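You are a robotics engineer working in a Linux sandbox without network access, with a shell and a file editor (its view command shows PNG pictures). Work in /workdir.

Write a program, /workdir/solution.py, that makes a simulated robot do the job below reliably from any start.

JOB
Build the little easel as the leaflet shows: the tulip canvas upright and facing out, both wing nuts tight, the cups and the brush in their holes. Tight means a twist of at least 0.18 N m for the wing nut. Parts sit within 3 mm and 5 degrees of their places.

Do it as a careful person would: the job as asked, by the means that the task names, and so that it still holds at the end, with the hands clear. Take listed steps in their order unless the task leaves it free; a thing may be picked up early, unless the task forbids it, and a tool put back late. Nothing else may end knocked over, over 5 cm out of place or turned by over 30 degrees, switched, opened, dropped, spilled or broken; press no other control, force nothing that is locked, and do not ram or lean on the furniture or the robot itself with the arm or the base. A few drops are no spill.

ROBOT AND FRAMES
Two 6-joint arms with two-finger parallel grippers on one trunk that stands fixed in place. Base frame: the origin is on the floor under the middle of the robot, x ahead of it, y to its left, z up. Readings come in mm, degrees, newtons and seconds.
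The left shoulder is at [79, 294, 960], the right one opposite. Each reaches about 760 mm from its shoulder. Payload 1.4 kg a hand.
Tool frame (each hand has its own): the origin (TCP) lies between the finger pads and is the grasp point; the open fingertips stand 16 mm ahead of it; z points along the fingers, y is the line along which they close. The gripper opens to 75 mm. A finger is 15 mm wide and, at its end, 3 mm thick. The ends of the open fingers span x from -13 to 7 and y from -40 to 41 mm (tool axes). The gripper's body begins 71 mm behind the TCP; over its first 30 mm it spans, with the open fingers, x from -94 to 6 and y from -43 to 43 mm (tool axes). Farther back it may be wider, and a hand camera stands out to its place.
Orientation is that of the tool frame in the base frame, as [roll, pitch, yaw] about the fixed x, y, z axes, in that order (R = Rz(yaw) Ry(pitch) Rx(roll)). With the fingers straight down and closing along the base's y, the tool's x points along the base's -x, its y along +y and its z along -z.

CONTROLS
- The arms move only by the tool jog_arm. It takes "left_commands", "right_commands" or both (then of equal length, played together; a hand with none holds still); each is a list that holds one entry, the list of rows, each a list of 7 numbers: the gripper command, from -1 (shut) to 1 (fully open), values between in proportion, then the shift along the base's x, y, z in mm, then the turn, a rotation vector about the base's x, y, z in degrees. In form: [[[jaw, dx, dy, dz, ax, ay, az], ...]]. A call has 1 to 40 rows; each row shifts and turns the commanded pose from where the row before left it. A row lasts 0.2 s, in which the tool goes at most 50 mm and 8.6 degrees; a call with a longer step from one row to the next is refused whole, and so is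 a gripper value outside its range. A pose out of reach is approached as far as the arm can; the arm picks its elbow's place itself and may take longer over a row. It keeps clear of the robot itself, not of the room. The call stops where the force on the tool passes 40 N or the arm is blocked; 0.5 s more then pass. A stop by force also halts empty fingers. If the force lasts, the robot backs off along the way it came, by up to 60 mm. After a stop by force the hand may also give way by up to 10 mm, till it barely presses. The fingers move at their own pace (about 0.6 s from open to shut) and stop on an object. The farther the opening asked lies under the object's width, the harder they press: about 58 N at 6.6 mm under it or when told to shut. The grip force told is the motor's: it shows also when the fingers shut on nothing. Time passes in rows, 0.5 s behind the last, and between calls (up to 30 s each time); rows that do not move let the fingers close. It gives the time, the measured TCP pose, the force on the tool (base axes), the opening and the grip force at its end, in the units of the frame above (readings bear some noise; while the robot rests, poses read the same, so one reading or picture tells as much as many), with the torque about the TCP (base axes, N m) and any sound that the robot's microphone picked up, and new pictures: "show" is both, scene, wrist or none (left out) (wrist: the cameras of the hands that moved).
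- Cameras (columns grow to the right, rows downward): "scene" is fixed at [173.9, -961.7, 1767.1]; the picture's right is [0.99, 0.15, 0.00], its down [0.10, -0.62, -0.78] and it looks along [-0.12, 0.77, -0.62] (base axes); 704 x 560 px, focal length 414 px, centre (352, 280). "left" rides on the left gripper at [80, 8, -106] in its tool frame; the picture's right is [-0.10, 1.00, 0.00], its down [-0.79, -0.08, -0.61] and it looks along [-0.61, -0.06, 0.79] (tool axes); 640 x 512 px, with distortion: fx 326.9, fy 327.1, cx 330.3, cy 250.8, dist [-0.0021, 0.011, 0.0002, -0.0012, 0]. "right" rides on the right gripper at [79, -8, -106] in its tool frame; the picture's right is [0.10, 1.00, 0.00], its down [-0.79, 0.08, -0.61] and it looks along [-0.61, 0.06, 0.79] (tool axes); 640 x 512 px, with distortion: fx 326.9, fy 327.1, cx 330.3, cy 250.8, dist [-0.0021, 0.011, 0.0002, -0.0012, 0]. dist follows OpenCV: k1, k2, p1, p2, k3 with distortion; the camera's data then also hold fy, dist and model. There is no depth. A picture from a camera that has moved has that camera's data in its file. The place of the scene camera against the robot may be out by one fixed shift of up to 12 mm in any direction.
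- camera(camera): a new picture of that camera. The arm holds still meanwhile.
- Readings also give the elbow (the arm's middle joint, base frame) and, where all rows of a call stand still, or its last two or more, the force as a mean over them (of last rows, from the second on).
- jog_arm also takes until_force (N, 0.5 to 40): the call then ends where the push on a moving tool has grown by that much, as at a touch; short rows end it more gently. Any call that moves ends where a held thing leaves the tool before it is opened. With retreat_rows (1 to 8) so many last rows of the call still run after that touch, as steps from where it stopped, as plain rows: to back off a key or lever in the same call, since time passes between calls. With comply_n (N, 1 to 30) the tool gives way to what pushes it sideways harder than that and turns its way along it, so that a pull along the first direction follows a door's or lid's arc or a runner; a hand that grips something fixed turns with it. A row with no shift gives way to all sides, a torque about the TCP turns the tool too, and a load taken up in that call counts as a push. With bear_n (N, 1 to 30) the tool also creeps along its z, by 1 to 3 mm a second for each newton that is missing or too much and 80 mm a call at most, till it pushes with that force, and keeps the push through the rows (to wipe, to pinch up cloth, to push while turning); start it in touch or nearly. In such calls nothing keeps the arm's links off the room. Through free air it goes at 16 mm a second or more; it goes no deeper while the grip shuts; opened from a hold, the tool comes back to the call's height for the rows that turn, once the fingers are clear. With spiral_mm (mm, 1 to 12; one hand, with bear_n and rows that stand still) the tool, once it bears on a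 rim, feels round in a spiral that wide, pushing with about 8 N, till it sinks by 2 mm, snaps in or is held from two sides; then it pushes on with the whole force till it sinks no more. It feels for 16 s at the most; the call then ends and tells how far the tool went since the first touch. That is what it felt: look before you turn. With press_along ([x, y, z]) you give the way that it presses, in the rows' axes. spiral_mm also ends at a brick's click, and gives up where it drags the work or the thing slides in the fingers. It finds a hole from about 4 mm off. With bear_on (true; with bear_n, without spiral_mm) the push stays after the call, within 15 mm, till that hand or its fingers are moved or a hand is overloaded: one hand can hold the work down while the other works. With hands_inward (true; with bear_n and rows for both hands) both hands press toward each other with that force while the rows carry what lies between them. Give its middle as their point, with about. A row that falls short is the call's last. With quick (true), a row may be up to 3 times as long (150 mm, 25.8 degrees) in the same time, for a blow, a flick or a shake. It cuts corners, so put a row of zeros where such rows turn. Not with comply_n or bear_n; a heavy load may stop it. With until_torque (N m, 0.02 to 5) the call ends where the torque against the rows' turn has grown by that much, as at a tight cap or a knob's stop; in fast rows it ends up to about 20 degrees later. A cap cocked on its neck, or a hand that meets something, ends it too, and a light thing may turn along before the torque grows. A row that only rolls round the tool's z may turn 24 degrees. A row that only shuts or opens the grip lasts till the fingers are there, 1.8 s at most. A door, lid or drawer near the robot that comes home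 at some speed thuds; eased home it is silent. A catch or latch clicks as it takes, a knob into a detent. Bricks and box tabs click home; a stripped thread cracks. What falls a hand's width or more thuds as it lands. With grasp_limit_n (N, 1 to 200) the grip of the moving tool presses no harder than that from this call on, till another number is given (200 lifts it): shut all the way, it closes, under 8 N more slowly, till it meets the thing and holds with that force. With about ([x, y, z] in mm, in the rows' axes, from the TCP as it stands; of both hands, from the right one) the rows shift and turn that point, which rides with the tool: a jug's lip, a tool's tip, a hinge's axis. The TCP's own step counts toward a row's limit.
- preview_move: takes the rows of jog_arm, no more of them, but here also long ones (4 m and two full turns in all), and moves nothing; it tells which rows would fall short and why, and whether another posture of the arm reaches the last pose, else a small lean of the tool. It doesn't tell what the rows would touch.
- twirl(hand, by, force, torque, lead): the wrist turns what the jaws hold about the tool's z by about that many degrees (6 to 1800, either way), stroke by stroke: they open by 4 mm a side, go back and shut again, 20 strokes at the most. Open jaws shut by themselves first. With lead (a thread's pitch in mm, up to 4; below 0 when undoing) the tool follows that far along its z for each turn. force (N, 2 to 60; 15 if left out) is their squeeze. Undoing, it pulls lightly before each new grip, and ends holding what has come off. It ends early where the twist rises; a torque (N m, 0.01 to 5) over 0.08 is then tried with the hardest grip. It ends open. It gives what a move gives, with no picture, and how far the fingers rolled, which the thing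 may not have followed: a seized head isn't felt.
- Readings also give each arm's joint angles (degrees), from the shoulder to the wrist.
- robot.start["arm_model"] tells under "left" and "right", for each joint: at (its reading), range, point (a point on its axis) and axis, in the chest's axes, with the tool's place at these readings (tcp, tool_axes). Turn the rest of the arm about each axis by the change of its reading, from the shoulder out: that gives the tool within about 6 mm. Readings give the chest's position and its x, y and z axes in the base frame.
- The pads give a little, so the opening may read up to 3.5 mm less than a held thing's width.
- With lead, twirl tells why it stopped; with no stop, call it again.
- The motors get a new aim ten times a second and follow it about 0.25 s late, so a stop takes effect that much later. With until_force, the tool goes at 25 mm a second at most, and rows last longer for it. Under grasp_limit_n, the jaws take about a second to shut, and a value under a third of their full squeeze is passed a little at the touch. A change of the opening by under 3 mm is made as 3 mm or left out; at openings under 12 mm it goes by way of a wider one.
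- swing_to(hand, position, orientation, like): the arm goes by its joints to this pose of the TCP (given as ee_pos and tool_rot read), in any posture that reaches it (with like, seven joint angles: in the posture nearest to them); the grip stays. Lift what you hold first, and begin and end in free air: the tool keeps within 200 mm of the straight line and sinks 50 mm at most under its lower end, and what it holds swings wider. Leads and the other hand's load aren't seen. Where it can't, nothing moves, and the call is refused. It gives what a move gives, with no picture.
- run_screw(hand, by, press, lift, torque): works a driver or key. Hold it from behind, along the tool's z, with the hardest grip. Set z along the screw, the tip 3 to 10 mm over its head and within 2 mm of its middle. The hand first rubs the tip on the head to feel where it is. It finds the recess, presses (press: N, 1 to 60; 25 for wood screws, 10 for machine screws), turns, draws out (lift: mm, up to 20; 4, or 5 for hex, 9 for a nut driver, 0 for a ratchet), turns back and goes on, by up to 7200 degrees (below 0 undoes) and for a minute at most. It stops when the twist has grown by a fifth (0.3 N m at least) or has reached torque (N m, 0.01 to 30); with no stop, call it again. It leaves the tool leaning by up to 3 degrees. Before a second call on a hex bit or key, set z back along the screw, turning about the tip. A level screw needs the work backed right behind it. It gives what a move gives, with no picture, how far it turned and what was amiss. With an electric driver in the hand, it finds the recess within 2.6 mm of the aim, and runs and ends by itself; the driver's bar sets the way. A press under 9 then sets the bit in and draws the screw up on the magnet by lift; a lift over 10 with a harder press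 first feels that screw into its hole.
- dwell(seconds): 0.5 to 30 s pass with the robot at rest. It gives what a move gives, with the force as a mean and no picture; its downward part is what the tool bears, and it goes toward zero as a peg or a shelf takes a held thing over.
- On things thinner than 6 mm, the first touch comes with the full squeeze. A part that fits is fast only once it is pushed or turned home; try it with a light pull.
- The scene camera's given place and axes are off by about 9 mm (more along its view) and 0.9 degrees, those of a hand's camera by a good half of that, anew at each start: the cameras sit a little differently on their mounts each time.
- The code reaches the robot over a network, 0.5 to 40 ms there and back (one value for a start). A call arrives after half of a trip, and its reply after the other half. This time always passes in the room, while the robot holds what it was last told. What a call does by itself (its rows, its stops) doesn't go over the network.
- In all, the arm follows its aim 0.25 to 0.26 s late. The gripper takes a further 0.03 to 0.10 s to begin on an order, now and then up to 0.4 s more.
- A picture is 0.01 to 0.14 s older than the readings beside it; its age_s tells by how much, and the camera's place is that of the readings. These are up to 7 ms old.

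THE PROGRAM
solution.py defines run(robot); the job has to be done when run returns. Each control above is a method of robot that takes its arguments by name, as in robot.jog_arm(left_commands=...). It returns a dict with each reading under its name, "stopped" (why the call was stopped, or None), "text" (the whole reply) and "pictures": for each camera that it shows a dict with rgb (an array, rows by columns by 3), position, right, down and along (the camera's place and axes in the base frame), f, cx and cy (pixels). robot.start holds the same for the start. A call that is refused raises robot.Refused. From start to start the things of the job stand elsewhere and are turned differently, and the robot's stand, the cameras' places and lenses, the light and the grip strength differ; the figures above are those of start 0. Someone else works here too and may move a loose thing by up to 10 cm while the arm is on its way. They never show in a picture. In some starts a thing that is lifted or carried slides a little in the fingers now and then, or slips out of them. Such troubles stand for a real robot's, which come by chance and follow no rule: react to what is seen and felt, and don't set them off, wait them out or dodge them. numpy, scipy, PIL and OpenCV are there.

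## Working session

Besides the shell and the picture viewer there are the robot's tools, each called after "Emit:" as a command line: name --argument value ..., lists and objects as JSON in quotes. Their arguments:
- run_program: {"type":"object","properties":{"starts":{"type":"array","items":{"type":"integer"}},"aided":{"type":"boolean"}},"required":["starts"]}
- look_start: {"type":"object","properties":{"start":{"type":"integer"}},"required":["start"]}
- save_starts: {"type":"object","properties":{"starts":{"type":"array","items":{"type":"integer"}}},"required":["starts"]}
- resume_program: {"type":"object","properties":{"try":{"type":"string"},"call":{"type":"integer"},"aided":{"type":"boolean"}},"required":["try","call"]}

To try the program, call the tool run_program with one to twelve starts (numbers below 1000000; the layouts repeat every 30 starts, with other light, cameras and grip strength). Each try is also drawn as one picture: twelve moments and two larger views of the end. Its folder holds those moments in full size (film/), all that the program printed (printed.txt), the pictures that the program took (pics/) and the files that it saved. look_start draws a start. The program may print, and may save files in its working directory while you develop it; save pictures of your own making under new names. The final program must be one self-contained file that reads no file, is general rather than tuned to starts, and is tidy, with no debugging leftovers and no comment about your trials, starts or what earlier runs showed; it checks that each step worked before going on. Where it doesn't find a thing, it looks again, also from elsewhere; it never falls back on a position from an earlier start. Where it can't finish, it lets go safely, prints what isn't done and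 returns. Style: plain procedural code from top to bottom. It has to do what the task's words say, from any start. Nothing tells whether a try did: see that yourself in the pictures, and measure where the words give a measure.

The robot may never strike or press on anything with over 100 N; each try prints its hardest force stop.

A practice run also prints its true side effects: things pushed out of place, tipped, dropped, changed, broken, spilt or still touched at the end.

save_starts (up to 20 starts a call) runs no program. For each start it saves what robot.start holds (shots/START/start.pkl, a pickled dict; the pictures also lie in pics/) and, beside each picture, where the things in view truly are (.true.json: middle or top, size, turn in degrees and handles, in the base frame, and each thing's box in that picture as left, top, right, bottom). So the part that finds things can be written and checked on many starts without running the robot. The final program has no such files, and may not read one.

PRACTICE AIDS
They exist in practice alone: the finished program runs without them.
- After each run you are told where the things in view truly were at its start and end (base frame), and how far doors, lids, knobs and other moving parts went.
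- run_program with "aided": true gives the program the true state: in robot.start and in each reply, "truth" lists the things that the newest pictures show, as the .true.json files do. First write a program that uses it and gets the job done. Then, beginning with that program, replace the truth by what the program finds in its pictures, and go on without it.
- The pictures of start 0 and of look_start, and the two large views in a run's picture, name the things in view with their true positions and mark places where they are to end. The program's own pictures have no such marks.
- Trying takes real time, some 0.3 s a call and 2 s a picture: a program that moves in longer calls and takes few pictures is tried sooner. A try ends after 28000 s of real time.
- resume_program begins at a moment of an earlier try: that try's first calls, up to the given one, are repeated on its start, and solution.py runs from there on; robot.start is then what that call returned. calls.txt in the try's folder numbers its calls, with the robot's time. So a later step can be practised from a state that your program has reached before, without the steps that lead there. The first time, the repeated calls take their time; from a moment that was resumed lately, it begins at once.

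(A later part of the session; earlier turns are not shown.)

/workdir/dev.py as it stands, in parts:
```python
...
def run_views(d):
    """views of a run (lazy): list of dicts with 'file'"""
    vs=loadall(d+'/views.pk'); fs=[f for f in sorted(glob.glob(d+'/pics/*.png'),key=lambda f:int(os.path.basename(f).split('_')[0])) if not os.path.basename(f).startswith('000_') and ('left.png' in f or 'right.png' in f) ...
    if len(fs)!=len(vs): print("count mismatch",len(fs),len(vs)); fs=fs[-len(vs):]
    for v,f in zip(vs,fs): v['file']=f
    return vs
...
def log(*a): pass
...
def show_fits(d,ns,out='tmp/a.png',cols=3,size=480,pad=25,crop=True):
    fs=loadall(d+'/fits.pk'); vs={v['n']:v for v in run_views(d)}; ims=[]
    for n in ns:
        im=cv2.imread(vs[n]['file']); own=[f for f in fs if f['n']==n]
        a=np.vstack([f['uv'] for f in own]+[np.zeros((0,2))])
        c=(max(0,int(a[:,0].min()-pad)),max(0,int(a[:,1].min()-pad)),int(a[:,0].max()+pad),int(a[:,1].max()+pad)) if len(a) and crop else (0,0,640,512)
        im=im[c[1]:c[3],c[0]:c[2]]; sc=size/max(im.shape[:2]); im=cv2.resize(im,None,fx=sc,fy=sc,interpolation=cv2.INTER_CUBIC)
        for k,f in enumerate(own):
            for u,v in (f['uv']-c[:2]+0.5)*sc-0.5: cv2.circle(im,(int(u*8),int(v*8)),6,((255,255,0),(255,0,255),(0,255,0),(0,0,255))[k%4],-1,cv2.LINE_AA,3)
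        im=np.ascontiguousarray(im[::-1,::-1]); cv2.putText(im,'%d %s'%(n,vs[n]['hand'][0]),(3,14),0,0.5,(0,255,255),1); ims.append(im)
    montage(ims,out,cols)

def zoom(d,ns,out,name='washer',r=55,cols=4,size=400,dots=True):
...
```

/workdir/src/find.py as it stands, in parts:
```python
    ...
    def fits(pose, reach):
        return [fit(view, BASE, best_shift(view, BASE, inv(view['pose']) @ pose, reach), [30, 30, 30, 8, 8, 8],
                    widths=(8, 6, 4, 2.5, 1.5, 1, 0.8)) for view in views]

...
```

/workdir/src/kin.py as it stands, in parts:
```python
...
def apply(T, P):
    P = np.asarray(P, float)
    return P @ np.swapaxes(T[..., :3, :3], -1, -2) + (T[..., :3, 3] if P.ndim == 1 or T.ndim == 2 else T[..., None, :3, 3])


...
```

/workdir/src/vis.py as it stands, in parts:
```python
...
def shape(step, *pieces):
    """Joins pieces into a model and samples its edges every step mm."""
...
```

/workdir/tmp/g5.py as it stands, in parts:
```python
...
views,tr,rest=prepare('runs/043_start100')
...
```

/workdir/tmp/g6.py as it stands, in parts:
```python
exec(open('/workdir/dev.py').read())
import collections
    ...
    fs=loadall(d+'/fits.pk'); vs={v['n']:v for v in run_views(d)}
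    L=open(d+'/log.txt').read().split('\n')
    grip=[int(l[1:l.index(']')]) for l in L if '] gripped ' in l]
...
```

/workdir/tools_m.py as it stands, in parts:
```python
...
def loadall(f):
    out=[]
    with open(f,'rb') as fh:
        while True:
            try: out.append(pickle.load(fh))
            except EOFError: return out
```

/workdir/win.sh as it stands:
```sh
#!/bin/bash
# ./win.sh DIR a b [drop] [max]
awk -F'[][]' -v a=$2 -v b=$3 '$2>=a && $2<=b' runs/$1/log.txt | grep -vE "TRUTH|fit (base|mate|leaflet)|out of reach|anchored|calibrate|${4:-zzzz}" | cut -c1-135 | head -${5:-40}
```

```bash
cd /workdir && python - <<'E'
exec(open('dev.py').read())
zoom('runs/045_start133',[550,551,580,581],'tmp/a1.png',r=40,cols=4,size=380)
zoom('runs/045_start147',[572,573,690,691,692,693,694,695,696],'tmp/a2.png',r=40,cols=4,size=380)
a=[cv2.imread('tmp/a1.png'),cv2.imread('tmp/a2.png')]; w=max(x.shape[1] for x in a)
cv2.imwrite('tmp/a.png',np.vstack([np.pad(x,((0,0),(0,w-x.shape[1]),(0,0))) for x in a]))
E
./win.sh 045_start147 556 700 "fit (base|mate|held)|settle|line_up" 60 | grep -v "sup 0.0 " | cut -c1-150
```

```text
[556] gripped washer 1 18.2 57.5 [ 0.09 -0.54 -0.58]
[557] lifted [ -1.82   2.07 -10.11   0.55   0.57  -0.11]
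[559] watch 29 [0.78 0.89] [ 344.13   97.16 1066.1 ]
[561]   fit washer 1 n 18 sup 0.77 [-3.55  0.08  1.12  0.04 -0.16 -0.09]
[561] leans [24.56 37.29 43.39 31.42] [2.2  2.45 2.47 2.24] [2, 1, 3, 0]
[565]   fit washer 1 n 14 sup 1.0 [-3.56  0.07  1.26 -0.08 -0.18 -0.  ]
[569] entered? 0 1.31 [3.35 0.82 3.66]
[573]   fit washer 1 n 14 sup 1.0 [-3.54  0.06  1.28 -0.08 -0.17  0.  ]
[575] entered? 1 1.01 [-0.02 -2.22  3.37]
[579]   fit washer 1 n 24 sup 0.83 [ 0.52 -0.1  -0.21  0.04  0.03 -0.02]
[583] entered? 2 -0.56 [ 1.56 -0.02  1.8 ]
[588]   fit washer 1 n 27 sup 0.7 [ 1.04 -0.13 -0.41  0.05  0.07 -0.03]
[591] entered? 3 -0.81 [2.15 0.07 1.56]
[595]   fit washer 1 n 14 sup 0.93 [-3.21  0.05  1.17 -0.07 -0.16  0.02]
[599] entered? 4 1.13 [ 2.79 -0.28  3.49]
[603]   fit washer 1 n 24 sup 0.67 [-0.04  0.04  0.07 -0.02 -0.01  0.02]
[606] entered? 5 -4.14 [-1.47  0.08 -1.77]
[609]   fit washer 1 n 16 sup 0.85 [-4.   -0.08  1.32 -0.08 -0.18 -0.03]
[609] home? True [-1.65  2.38  8.17] 1.0
[613]   fit washer 1 n 15 sup 0.79 [-3.93 -0.02  1.35 -0.08 -0.2  -0.02]
[617] entered? 6 1.03 [ 2.7  -0.92  3.38]
[621]   fit washer 1 n 18 sup 0.83 [-3.33 -0.13  1.   -0.   -0.1  -0.11]
[625] entered? 7 0.28 [ 3.73 -0.49  2.64]
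[630]   fit washer 1 n 20 sup 0.78 [-3.11 -0.02  1.01 -0.03 -0.1  -0.05]
[632] entered? 8 -2.61 [ 0.01  0.25 -0.25]
[637]   fit washer 1 n 20 sup 0.72 [-3.76 -0.2   1.18 -0.04 -0.06 -0.14]
[639] entered? 9 0.68 [ 2.67 -1.19  3.04]
[643]   fit washer 1 n 25 sup 0.56 [-0.01 -0.02  0.07 -0.02 -0.04  0.02]
[647] entered? 10 -4.39 [-0.25  1.57 -2.03]
[650]   fit washer 1 n 19 sup 0.83 [-3.19 -0.06  0.99 -0.09 -0.09 -0.05]
[650] home? True [-0.41  2.31  8.15] 1.0
[655]   fit washer 1 n 26 sup 0.65 [-0.19  0.07  0.09 -0.02 -0.01  0.02]
[657] entered? 11 -0.63 [ 2.39 -0.15  1.74]
[658] TROUBLE the washer 1 did not go in 
[667] === MOVE washer 1 right 21.74 0.0 [270.16 -57.92]
[670]   fit washer 1 n 101 sup 0.97 [-1.98 -0.89 -0.37 -0.   -0.02 -0.02]
[678] gripped washer 1 17.5 58.2 [ 0.39 -0.34 -5.33]
[679] lifted [-1.48 -1.16 -6.28 -0.34  0.66  0.1 ]
[685] === FIT washer 1 left 6.02
[688]   fit washer 1 n 106 sup 0.87 [ 4.17 -1.48  0.55 -0.03 -0.01  0.01]
[695] gripped washer 1 17.1 58.2 [-1.16 -2.27 -0.3 ]
[696] !! left stopped in row 6 (left hand): the held thing left the tool; the commanded pose is now the measured one []
[697] TROUBLE the washer 1 slipped out of the fingers 
[700]   fit washer 1 n 108 sup 0.06 [-2.01 -8.15 -0.02  0.   -0.    0.  ]
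[700]   fit washer 1 n 108 sup 0.06 [ 0.02 -0.43 -0.   -0.   -0.   -0.  ]
[700]   fit washer 1 n 62 sup 0.24 [-13.96  -6.22  -0.65   0.01  -0.02   0.01]
[700]   fit washer 1 n 32 sup 0.47 [ 0.49 -6.57  0.12  0.    0.   -0.  ]
[700]   fit washer 1 n 55 sup 0.29 [-18.39  -6.42  -0.96  -0.01  -0.01   0.  ]
[700]   fit washer 1 n 32 sup 0.47 [-2.34 -6.67 -0.12 -0.   -0.    0.  ]
[700]   fit washer 1 n 88 sup 0.29 [-2.82  5.02 -0.14 -0.   -0.01  0.  ]
[700]   fit washer 1 n 88 sup 0.3 [-0.19  0.52 -0.01 -0.   -0.01  0.  ]
[700]   fit washer 1 n 89 sup 0.33 [-2.95  9.7  -0.14 -0.   -0.01  0.  ]
```

View /workdir/tmp/a.png

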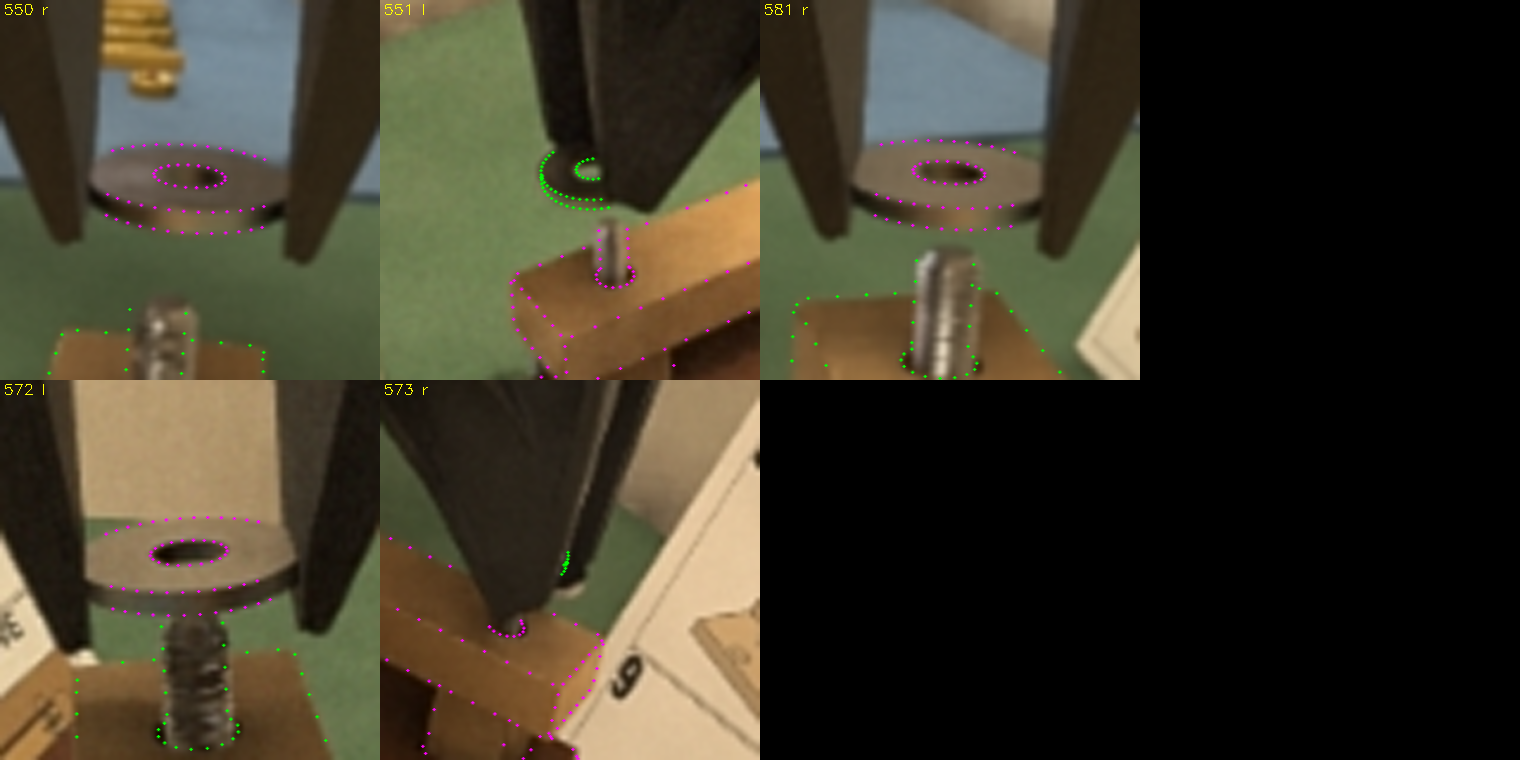

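```bash
cd /workdir && cat > tmp/w1.py <<'E'
exec(open('/workdir/dev.py').read())
import re
for d in sorted(glob.glob('runs/04[35]_*')):
    if not os.path.exists(d+'/fits.pk'): continue
    fs=loadall(d+'/fits.pk'); vs={v['n']:v for v in loadall(d+'/views.pk')}
    L=open(d+'/log.txt').read().split('\n')
    for i,l in enumerate(L):
        if 'gripped washer' in l:
            n=int(l[1:l.index(']')]); j=next((k for k in range(i+1,len(L)) if '===' in L[k] or 'TROUBLE' in L[k]),len(L)-1); m=int(L[j][1:L[j].index(']')]) if L[j] else 1e9
            h=[f for f in fs if n<f['n']<=m and f['name'].startswith('held washer')]; w=[len(f['uv']) for f in fs if n<f['n']<=m and f['name'].startswith('washer')]
            ent=sum('entered' in x for x in L[i:j])
            s=''
            if h:
                v=vs[h[0]['n']]; X=v['mount']@h[0]['C']; s='%s pitch %.0f sup %.2f'%(apply(X,(0,0,1)).round(1),np.degrees(np.arctan2(-X[0,2],-X[2,2])),h[0]['support'])
            print(d[5:8],d[14:],n,l.split()[4],l[l.rindex('['):],s,'watch',w[:2],'tries',ent,L[j][L[j].index(']')+1:][:40] if 'TROUBLE' in L[j] else '')
E
python tmp/w1.py
```

```text
043 102 458 11.5 [-0.95 -0.32  0.35]  watch [] tries 0  TROUBLE the fingers missed the washer 2
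043 102 473 17.2 [0.31 0.65 0.15] [ 1.  -0.1 13.8] pitch 39 sup 0.76 watch [52, 68] tries 2 
043 102 513 0.0 [ 4.55 -0.19  5.66]  watch [] tries 0  TROUBLE the fingers missed the washer 2
043 102 527 0.0 [0.95 0.33 2.54]  watch [] tries 0  TROUBLE the fingers missed the washer 2
043 102 541 17.2 [1.63 2.09 2.18] [ 4.3 -0.1 14.8] pitch 39 sup 0.93 watch [61, 69] tries 1 
043 107 653 18.5 [-0.37  0.51  0.71] [-0.9 -0.2 13.7] pitch 30 sup 0.92 watch [69, 71] tries 1 
043 107 684 18.8 [-0.77 -0.8  -0.61] [-3.7 -0.1 11.6] pitch -8 sup 0.89 watch [36, 36] tries 1 
043 118 462 18.3 [-0.6   0.66  0.43] [-0.9  0.1 13.7] pitch 38 sup 0.82 watch [26, 25] tries 1 
043 118 492 17.7 [0.51 0.13 1.94] [ 0.7  0.1 14.1] pitch 38 sup 0.84 watch [25, 21] tries 2 
043 119 609 18.3 [ 0.62 -0.07  0.19] [ 0.9  0.1 12.8] pitch 38 sup 0.90 watch [39, 36] tries 2 
043 119 653 17.4 [0.11 1.28 0.28] [ 0.8  0.1 12.9] pitch 38 sup 0.88 watch [32, 31] tries 2 
043 91 470 18.5 [ 1.03 -0.43  0.86] [ 1.8  0.2 13.4] pitch 38 sup 0.76 watch [29, 30] tries 1 
043 91 501 18.5 [-1.2  -0.21 -1.21] [-1.4  0.2 13.1] pitch 38 sup 0.75 watch [41, 51] tries 1 
043 98 553 18.7 [-0.73  0.39  0.59] [-0.8 -0.1 14.6] pitch 30 sup 0.98 watch [70, 73] tries 1 
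043 98 582 17.3 [-0.5  -0.21  1.24] [-0.7 -0.  14.1] pitch 38 sup 0.96 watch [70, 75] tries 1 
045 120 484 17.4 [0.01 0.22 0.55] [-0.4 -0.  13.7] pitch 38 sup 0.93 watch [58, 68] tries 2 
045 120 523 17.4 [-1.   -0.72 -1.33] [-1.8 -0.2 13.5] pitch 38 sup 0.91 watch [51, 59] tries 2 
045 124 466 17.5 [ 0.12 -0.6   0.72] [ 0.4 -0.2 14. ] pitch 38 sup 0.97 watch [28, 33] tries 1 
045 124 496 17.5 [ 0.43  0.15 -0.25] [ 0.6 -0.1 13.7] pitch 38 sup 0.82 watch [43, 49] tries 1 
045 129 464 18.7 [ 0.17  0.32 -0.61] [-0.1 -0.2 13.1] pitch 38 sup 0.86 watch [46, 44] tries 1 
045 129 494 17.4 [-0.03  0.66 -0.05] [ 0.3 -0.2 13.5] pitch 38 sup 0.79 watch [44, 50] tries 1 
045 133 542 18.8 [-1.5  -0.51 -0.51] [-1.1 -0.1 14.4] pitch 38 sup 0.88 watch [48, 52] tries 0  TROUBLE the washer 2 slipped out of the
045 133 573 17.4 [-0.8   0.35 -0.19] [-0.6 -0.1 13.7] pitch 38 sup 0.86 watch [18, 21] tries 6 
045 133 646 0.0 [3.07 0.56 4.19]  watch [] tries 0  TROUBLE the fingers missed the washer 2
045 138 530 18.8 [ 0.61 -0.36  1.68] [ 1.2  0.1 14.2] pitch 38 sup 0.81 watch [48, 49] tries 2 
045 138 568 17.5 [ 0.99 -0.06  0.43] [ 0.7  0.1 13.2] pitch 39 sup 0.89 watch [37, 38] tries 2 
045 141 480 18.5 [-0.31 -0.07 -0.22] [-0.1 -0.1 13.4] pitch 38 sup 0.84 watch [41, 42] tries 1 
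045 141 511 17.5 [ 0.68  0.59 -0.38] [ 0.2 -0.1 12.3] pitch 38 sup 0.72 watch [41, 42] tries 1 
045 142 561 18.7 [ 0.28  0.22 -0.17] [ 0.4  0.  13. ] pitch 38 sup 0.93 watch [43, 46] tries 1 
045 142 592 17.4 [-0.71  0.5  -1.59] [-1.2  0.1 12.3] pitch 38 sup 0.94 watch [43, 45] tries 1 
045 147 516 17.5 [ 0.85  1.28 -0.07] [-0.4 -0.  12.3] pitch 38 sup 0.96 watch [15, 21] tries 2 
045 147 556 18.2 [ 0.09 -0.54 -0.58] [-0.6 -0.  12.1] pitch 38 sup 1.00 watch [17, 14] tries 12  TROUBLE the washer 1 did not go in 
045 147 678 17.5 [ 0.39 -0.34 -5.33]  watch [] tries 0 
045 147 695 17.1 [-1.16 -2.27 -0.3 ]  watch [] tries 0  TROUBLE the washer 1 slipped out of the
045 147 708 17.1 [-1.57 -2.12 -0.58] [ 2.8  0.  17.2] pitch 20 sup 0.87 watch [66, 55] tries 1 
```

```bash
cd /workdir; wc -l src/*.py; cat build.sh; cat src/job.py
```

```text
   253 src/ctl.py
    28 src/dev0.py
    29 src/dev1.py
    65 src/dev2.py
    20 src/dev3.py
     9 src/dev4.py
    45 src/devlog.py
   269 src/find.py
   352 src/job.py
   185 src/kin.py
    61 src/models.py
    59 src/parts.py
   134 src/plan.py
    20 src/t1.py
    59 src/t2.py
    24 src/t3.py
    16 src/t4.py
     7 src/t5.py
    33 src/t6.py
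    53 src/t7.py
    26 src/t8.py
    28 src/t9.py
   265 src/vis.py
  1073 src/work.py
  3113 total
#!/bin/bash
cd /workdir/src; cat kin.py vis.py models.py parts.py devlog.py ctl.py plan.py work.py "$@" > ../solution.py
cd ..; python lint.py


# ---------------------------------------------------------------- sliding the base to where all steps are within reach

RIM = np.array([(x, y, -18) for x in np.linspace(-120, 120, 25) for y in np.linspace(-75, 75, 16) if abs(x) == 120 or abs(y) == 75])


def base_room(poses, thing):
    """How near the base comes to the thing in each of the poses."""
    return room(apply(poses, RIM), np.full(len(RIM), 5.0), boxes_of(thing['model'], thing['pose']))


def room_to_stay(poses, stay):
    """How near the base comes, in each of the poses, to the things that stay where they are; -1 off the table."""
    free = np.min([base_room(poses, S['things'][name]) for name in stay], 0)
    return np.where(on_table(apply(poses, RIM * [0.85, 0.8, 1]), 0).all(1), free, -1)


def site_cost(site):
    """How awkward the steps are with the base at that site."""
    total = 0
    for step in STEPS[S['done']:]:
        things, kind = scene_at(site, step), step['kind']
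        cost = both_hands(place_costs, step, things)[0]
        poses = np.array([thing['pose'] for thing in S['things'].values() if thing['kind'] == kind])
        if kind in STORED and len(poses):
            cost = np.minimum((both_hands(pick_costs, kind, poses, scenery(things))[0] + cost[:, None]).min((0, 2)).max(), cost.min() + 15)
        total += cost.min()
        if np.isinf(total):
            break
        if kind == 'peg':
            beside = [scene_at(site @ shift(x, y), step) for x, y in ((6, 0), (-6, 0), (0, 6), (0, -6))]
            total += 4 * sum(np.isinf(both_hands(pinch_costs, step, scene, 4)[0].min()) for scene in beside)
    return total


def fixtures():
    return [name for name, thing in S['things'].items() if thing['kind'] in HOLDERS + STORED]


def choose_site():
    """Settles on the pose for the base that best weighs easy steps against a long slide."""
    W, stay = S['things']['base']['pose'], fixtures()
    x, y, yaw = np.array(list(itertools.product(range(385, 440, 15), range(-220, 221, 20), range(-110, -69, 10)))).T
    sites = np.concatenate([[W], shift(x, y, W[2, 3]) @ rz(yaw)])
    cost = norm(gap(W, sites)[:, :2]) / 60 + np.abs(gap(W, sites)[:, 5]) / 40 + (3 + S['done']) * (np.arange(len(sites)) > 0)
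    cost += ((sites[:, 0, 3] - 410) / 25) ** 2 + (sites[:, 1, 3] / 150) ** 2 + (wrap(yaw_of(sites) + 90) / 20) ** 2
    cost[1:] += np.where(room_to_stay(sites[1:], stay) > 9, 0, np.inf)
    cost += 3 * np.sum([base_room(sites, thing) < 8 for thing in without('base', *stay).values()], 0)
    cost += sum(6 * (norm(gap(site, sites)) < 12) for site in S['shunned'])
    tried = {}
    while np.isfinite(cost.min()) and np.isfinite(list(tried.values())).sum() < 8 and len(tried) < 40:
        k = cost.argmin()
        tried[k], cost[k] = cost[k] + site_cost(sites[k]), np.inf
        cost += 1.5 * (norm(gap(sites[k], sites)) < 25)
    log('sites', *['%s %.0f: %.1f' % (sites[k][:2, 3].round(), yaw_of(sites[k]), tried[k]) for k in tried])
    for k in sorted(tried, key=tried.get)[:4]:
        tried[k] += 3 * sum(np.isinf(site_cost(sites[k] @ shift(x, y))) for x, y in ((4, 4), (-4, -4), (4, -4), (-4, 4)) if k > 0)
        if tried[k] == min(tried.values()):
            break
    if np.isinf(min(tried.values(), default=np.inf)):
        raise Trouble('there is no room to build the easel')
    S['site'] = sites[min(tried, key=tried.get)]
    return True


def slides(start, site, count=600):
    """Ways to slide the base to the site, each turning it mostly at one place, and their lengths."""
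    chance, way = np.random.default_rng(0), gap(start, site)
    paths, lengths = [], []
    for k in range(count):
        turn = way[5] - 360 * np.sign(way[5]) * (abs(way[5]) > 120 and k % 2)
        via = way[:2] * chance.uniform() + chance.normal(0, 60, 2) * chance.uniform() * (k > 1)
        first, second = np.sort(chance.uniform(-0.7, 1.7, 2).clip(0, 1))
        keys = np.array([(0, 0, 0), (*via, turn * first), (*via, turn * second), (*way[:2], turn)])
        gone = np.concatenate([[0], np.cumsum(norm(np.diff(keys, axis=0) * [1, 1, 2]) + 1e-6)])
        paths.append(nudged(start, np.column_stack([np.interp(np.linspace(0, gone[-1], 31), gone, key) for key in keys.T])))
        lengths.append(gone[-1])
    return np.array(paths), np.array(lengths)


def holds(path, things):
    """The moves, each with one grip, that take the base along the path; None if a stretch is out of reach."""
    cost, T = both_hands(pick_costs, 'base', path, scenery(things))
    cost, moves, first = cost + grip_costs('base', boxes_of(S['things']['base']['model'], np.eye(4))[1:]), [], 0
    while first < len(path) - 1:
        worst = np.maximum.accumulate(cost[:, first:], 1)
        gain = np.arange(worst.shape[1])[:, None] * 6.0 / len(path) - worst - 50 * (np.arange(worst.shape[1]) == 0)[:, None]
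        gain[:, -1] += 2
        side, count, grip = np.unravel_index(gain.argmax(), gain.shape)
        if count == 0:
            return None
        moves.append(dict(name='base', hand=list(SIDE)[side], grip=KINDS['base']['grips'][grip], T=T[side, first, grip], askew=0.0,
                          path=path[first:first + count + 1], cost=2 + worst[side, count, grip]))
        first += count
    return moves


def plan_slide(stay):
    """The path for the base, the parts that lie in its way, and the first move along it."""
    W = S['things']['base']['pose']
    paths, lengths = slides(W, S['site'])
    poses, loose = paths.reshape(-1, 4, 4), list(without('base', *stay))
    free = room_to_stay(poses, stay).reshape(len(paths), -1)
    free = (free - np.minimum(free[:, :1] - 7, 0) * np.linspace(1, 0, free.shape[1])).min(1)
    near = np.array([base_room(poses, S['things'][name]).reshape(len(paths), -1) for name in loose])
    hit = (near < np.minimum(near[:, :, :1] - 2, 10)).any(2).T
    cost = np.where(free > 4, lengths / 100 + 20 / np.maximum(free, 1) + 3 * hit.sum(1), np.inf)
    plans = []
    for k in np.argsort(cost)[:40]:
        if np.isinf(cost[k]) or len(plans) > 3:
            break
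        blockers = [name for name, touched in zip(loose, hit[k]) if touched]
        moves = holds(paths[k], without('base', *blockers))
        plans += [(cost[k] + sum(move['cost'] for move in moves), paths[k], blockers, moves)] if moves else []
    if not plans:
        raise Trouble('the base cannot be slid to a place within reach')
    cost, path, blockers, moves = min(plans, key=lambda plan: plan[0])
    log('slide plan', cost, path[[0, 15, -1], :2, 3].ravel(), blockers, [(move['hand'], len(move['path']), round(move['cost'], 1)) for move in moves])
    return path, blockers, moves[0]


def slide(move):
    """Grips the wall between the cup holes and slides the base along the move's path."""
    hand = move['hand']
    grasp(move)
    held = S['held']
    poses = move['path'] @ inv(held['pose'])
    poses = frame(np.linspace(1, 0, len(poses))[:, None] * gap(poses[0], tool(hand))[:3]) @ poses
    drive(hand, poses[1:], 3.5 * unit(np.diff(poses[:, :3, 3], axis=0)), PAD[:3, 3], (12, 4))
    settle(hand, poses[-1], PAD[:3, 3], 3, most=40)
    relax(hand)
    pose = tool(hand) @ held['pose']
    log('slid', gap(move['path'][-1], pose))
    S['held'], S['things']['base'] = None, easel(shift(*pose[:2, 3], move['path'][0, 2, 3]) @ rz(yaw_of(pose)))
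    set_grip(hand, wide('base'))
    retreat(hand)
    if not follow_base([look(hand)], 20):
        S['doubts'].add('base')


def carry_out(move):
    """Makes a planned move of a part from one place on the table to another."""
    log('=== MOVE', move['name'], move['hand'], move['cost'], move['askew'], move['spot'][:2, 3] if 'spot' in move else move.get('path', [None])[-1])
    if np.isinf(move['cost']):
        raise Trouble('the ' + move['name'] + ' is out of reach')
    if 'motion' in move:
        return push(move)
    pick(move)
    put_down(move['hand'], move['spot'])
    if move['askew']:
        S['doubts'].add(move['name'])


def at_site():
    way = gap(S['things']['base']['pose'], S['site'])
    return norm(way[:2]) < 9 and abs(way[5]) < 4


def place_base():
    """Clears the way for the base and slides it on towards its site. True once it is there."""
    stay = fixtures()
    while not at_site():
        path, blockers, first = plan_slide(stay)
        if not blockers:
            slide(first)
            return False
        swept = [box for pose in path[::2] for box in boxes_of(BASE, pose)]
        swept += [(T, low - 8, high + 8) for T, low, high in swept]
        for name in blockers:
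            move = any_move([name], None, swept)
            if np.isfinite(move['cost']):
                carry_out(move)
                return False
        stay += blockers
    if np.isinf(site_cost(S['things']['base']['pose'])):
        S['shunned'].append(S['site'])
        return not choose_site()
    S['home'] = S['things']['base']['pose']
    return True


def tidy_up():
    """Moves one part that would be out of reach once the easel has grown. True if there is none."""
    for name, thing in without('base').items():
        kind = thing['kind']
        if kind not in HOLDERS + STORED:
            then = scene_at(S['site'], last_step(kind))
            now, later = (both_hands(pick_costs, kind, thing['pose'][None], scenery(dict(then, base=base)))[0] + own_costs(kind)
                          for base in (S['things']['base'], then['base']))
            behind = norm(apply(inv(S['site']) @ thing['pose'], thing['model']['points'])[:, :2] - [0, 150]).min() < 200
            if later.min() > now.min() + 2 or np.isinf(later.min()) and behind:
                move = any_move([name], None)
                if np.isfinite(move['cost']):
                    carry_out(move)
                    return False
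    return True


def learn_site():
    """Looks at the base from several sides, so that the arms are best known where they will work."""
    S['marks'].append(S['things']['base']['pose'])
    for hand in SIDE:
        park(OTHER[hand])
        study_base(hand, 3)
    S['site'] = S['things']['base']['pose']
    return True


# ---------------------------------------------------------------- the job

def build(step):
    """Makes the next move for this step."""
    S['site'] = S['things']['base']['pose']
    names = [name for name, thing in S['things'].items() if thing['kind'] == step['kind']]
    move = any_move(names, step)
    if 'goal' not in move or np.isinf(move['cost']):
        return carry_out(move)
    log('=== FIT', move['name'], move['hand'], move['cost'])
    pick(move)
    before = S['failed']
    S['failed'] = before + [move, dict(move, T=S['site'] @ move['goal'] @ move['grip']['pose'])]
    hands = bring(step, move['goal'])
    checkpoint(goal=move['goal'], hands=hands)
    S['held']['fitting'] = True
    insert(step, move['goal'], hands)
    S['failed'] = before
    release(step, move['goal'])


def release(step, goal):
    """Lets go of the part in the easel, and notes it as still to be checked."""
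    hand = S['held']['hand']
    seat = frame(step['out'] * height_of(step, goal) * (step['kind'] in ('peg', 'nut'))) @ goal
    relax(hand)
    held = let_go(hand)
    S['things'][held['name']] = dict(new_thing(held['kind'], S['things']['base']['pose'] @ seat), seat=seat, by=hand)
    S['unchecked'] = held['name']
    retreat(hand)


def check(step):
    """Counts the step as done if its part is seen in its place; else the part has to be sought."""
    name, before = S['unchecked'], S['things']['base']['pose']
    if S['riding']:
        S['things'][name], S['riding'] = dict(S['riding'], pose=before @ S['riding']['seat']), None
        S['things']['base'] = easel(before)
    there = screw_down(name, step) if step['kind'] == 'nut' else is_there(name, step)
    log_truth(name)
    if there and step['kind'] == 'peg' and not pinch_home(name, step):
        raise Trouble('the ' + name + ' would not go home')
    if not there:
        hunt('base')
        if norm(gap(before, S['things']['base']['pose'])) > 7:
            raise Trouble('the easel has been moved')
    S['unchecked'] = None
    if not there:
        S['doubts'].add(name)
        raise Trouble('the ' + name + ' did not stay in its place')
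    del S['things'][name]
    S.update(done=S['done'] + 1, failed=[])
    S['things']['base'] = easel(S['things']['base']['pose'])


def free_hands():
    """Puts down what a hand still holds and draws both hands back from the work."""
    held = S['held']
    if held and held.pop('fitting', False):
        hand, step = held['hand'], STEPS[S['done']]
        S['goal'][hand], W = tool(hand), S['things']['base']['pose']
        goal = min(step['goal'] @ KINDS[held['kind']]['same'], key=lambda goal: norm(gap(W @ goal, tool(hand) @ held['pose'])[3:]))
        glide(hand, frame(W[:3, :3] @ step['out'] * max(step['lead'] + 12 - height_of(step, goal), 0)) @ tool(hand), 4)
        if held['kind'] == 'peg' and height_of(step, goal) < step['lead'] + 2:
            release(step, goal)
    if S['held'] and held['kind'] == 'base':
        S['things']['base'] = easel(tool(held['hand']) @ let_go(held['hand'])['pose'])
        S['doubts'].add('base')
    elif S['held']:
        park(OTHER[held['hand']])
        put_down(held['hand'], held['source'])
    for hand in SIDE:
        if tool(hand)[2, 3] < TABLE + 230:
            S['lag'][hand] = np.zeros(6)
            retreat(hand, 30)
    S['upset'] = False


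def has_strayed():
    """True if the easel has been pushed far from its site, or to where a step can't be done."""
    W = S['things']['base']['pose']
    away = norm(gap(S['home'], W) * [1, 1, 0, 0, 0, 2])
    return away > 35 or away > 2 and np.isinf(site_cost(W))


def prepare_anew():
    """Has the site settled again; a part that is still to be checked counts as one with the easel meanwhile."""
    S['prepared'] = 0
    if S['unchecked'] in S['things']:
        S['riding'] = S['things'].pop(S['unchecked'])
        S['things']['base'] = easel(S['things']['base']['pose'])


PREPARATIONS = (choose_site, place_base, learn_site, tidy_up)


def work_on(troubled):
    """Does the one thing that is due next."""
    if S['upset']:
        free_hands()
    elif S['doubts']:
        hunt(min(S['doubts']))
    elif S['prepared'] > 1 and (troubled or not S['unchecked']) and has_strayed():
        prepare_anew()
    elif S['prepared'] < len(PREPARATIONS):
        S['prepared'] += PREPARATIONS[S['prepared']]()
    elif S['unchecked']:
        check(STEPS[S['done']])
    else:
        build(STEPS[S['done']])


def finish_step():
    """Works till one more step is done, and sorts out whatever goes wrong on the way."""
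    done, troubles = S['done'], []
    while S['done'] == done:
        try:
            checkpoint()
            work_on(any(troubles))
            troubles.append(None)
        except (Trouble, S['robot'].Refused, ValueError) as trouble:
            log('TROUBLE', trouble, '' if isinstance(trouble, Trouble) else __import__('traceback').format_exc())
            S['upset'] = True
            troubles.append(Trouble(trouble))
        if len(troubles) > 70 or sum(map(bool, troubles)) > 9:
            raise next(filter(None, troubles[::-1]), Trouble('the parts keep getting in each other\'s way'))


def run(robot):
    begin(robot)
    try:
        survey()
        while S['done'] < len(STEPS):
            finish_step()
        print('The easel is built.')
    except Trouble as trouble:
        print('Stopped because', trouble, '- still to be fitted:', ', '.join(step['kind'] for step in STEPS[S['done']:]))
        with contextlib.suppress(Trouble):
            free_hands()
    for hand in SIDE:
        with contextlib.suppress(Trouble):
            park(hand)
    log_end()
```

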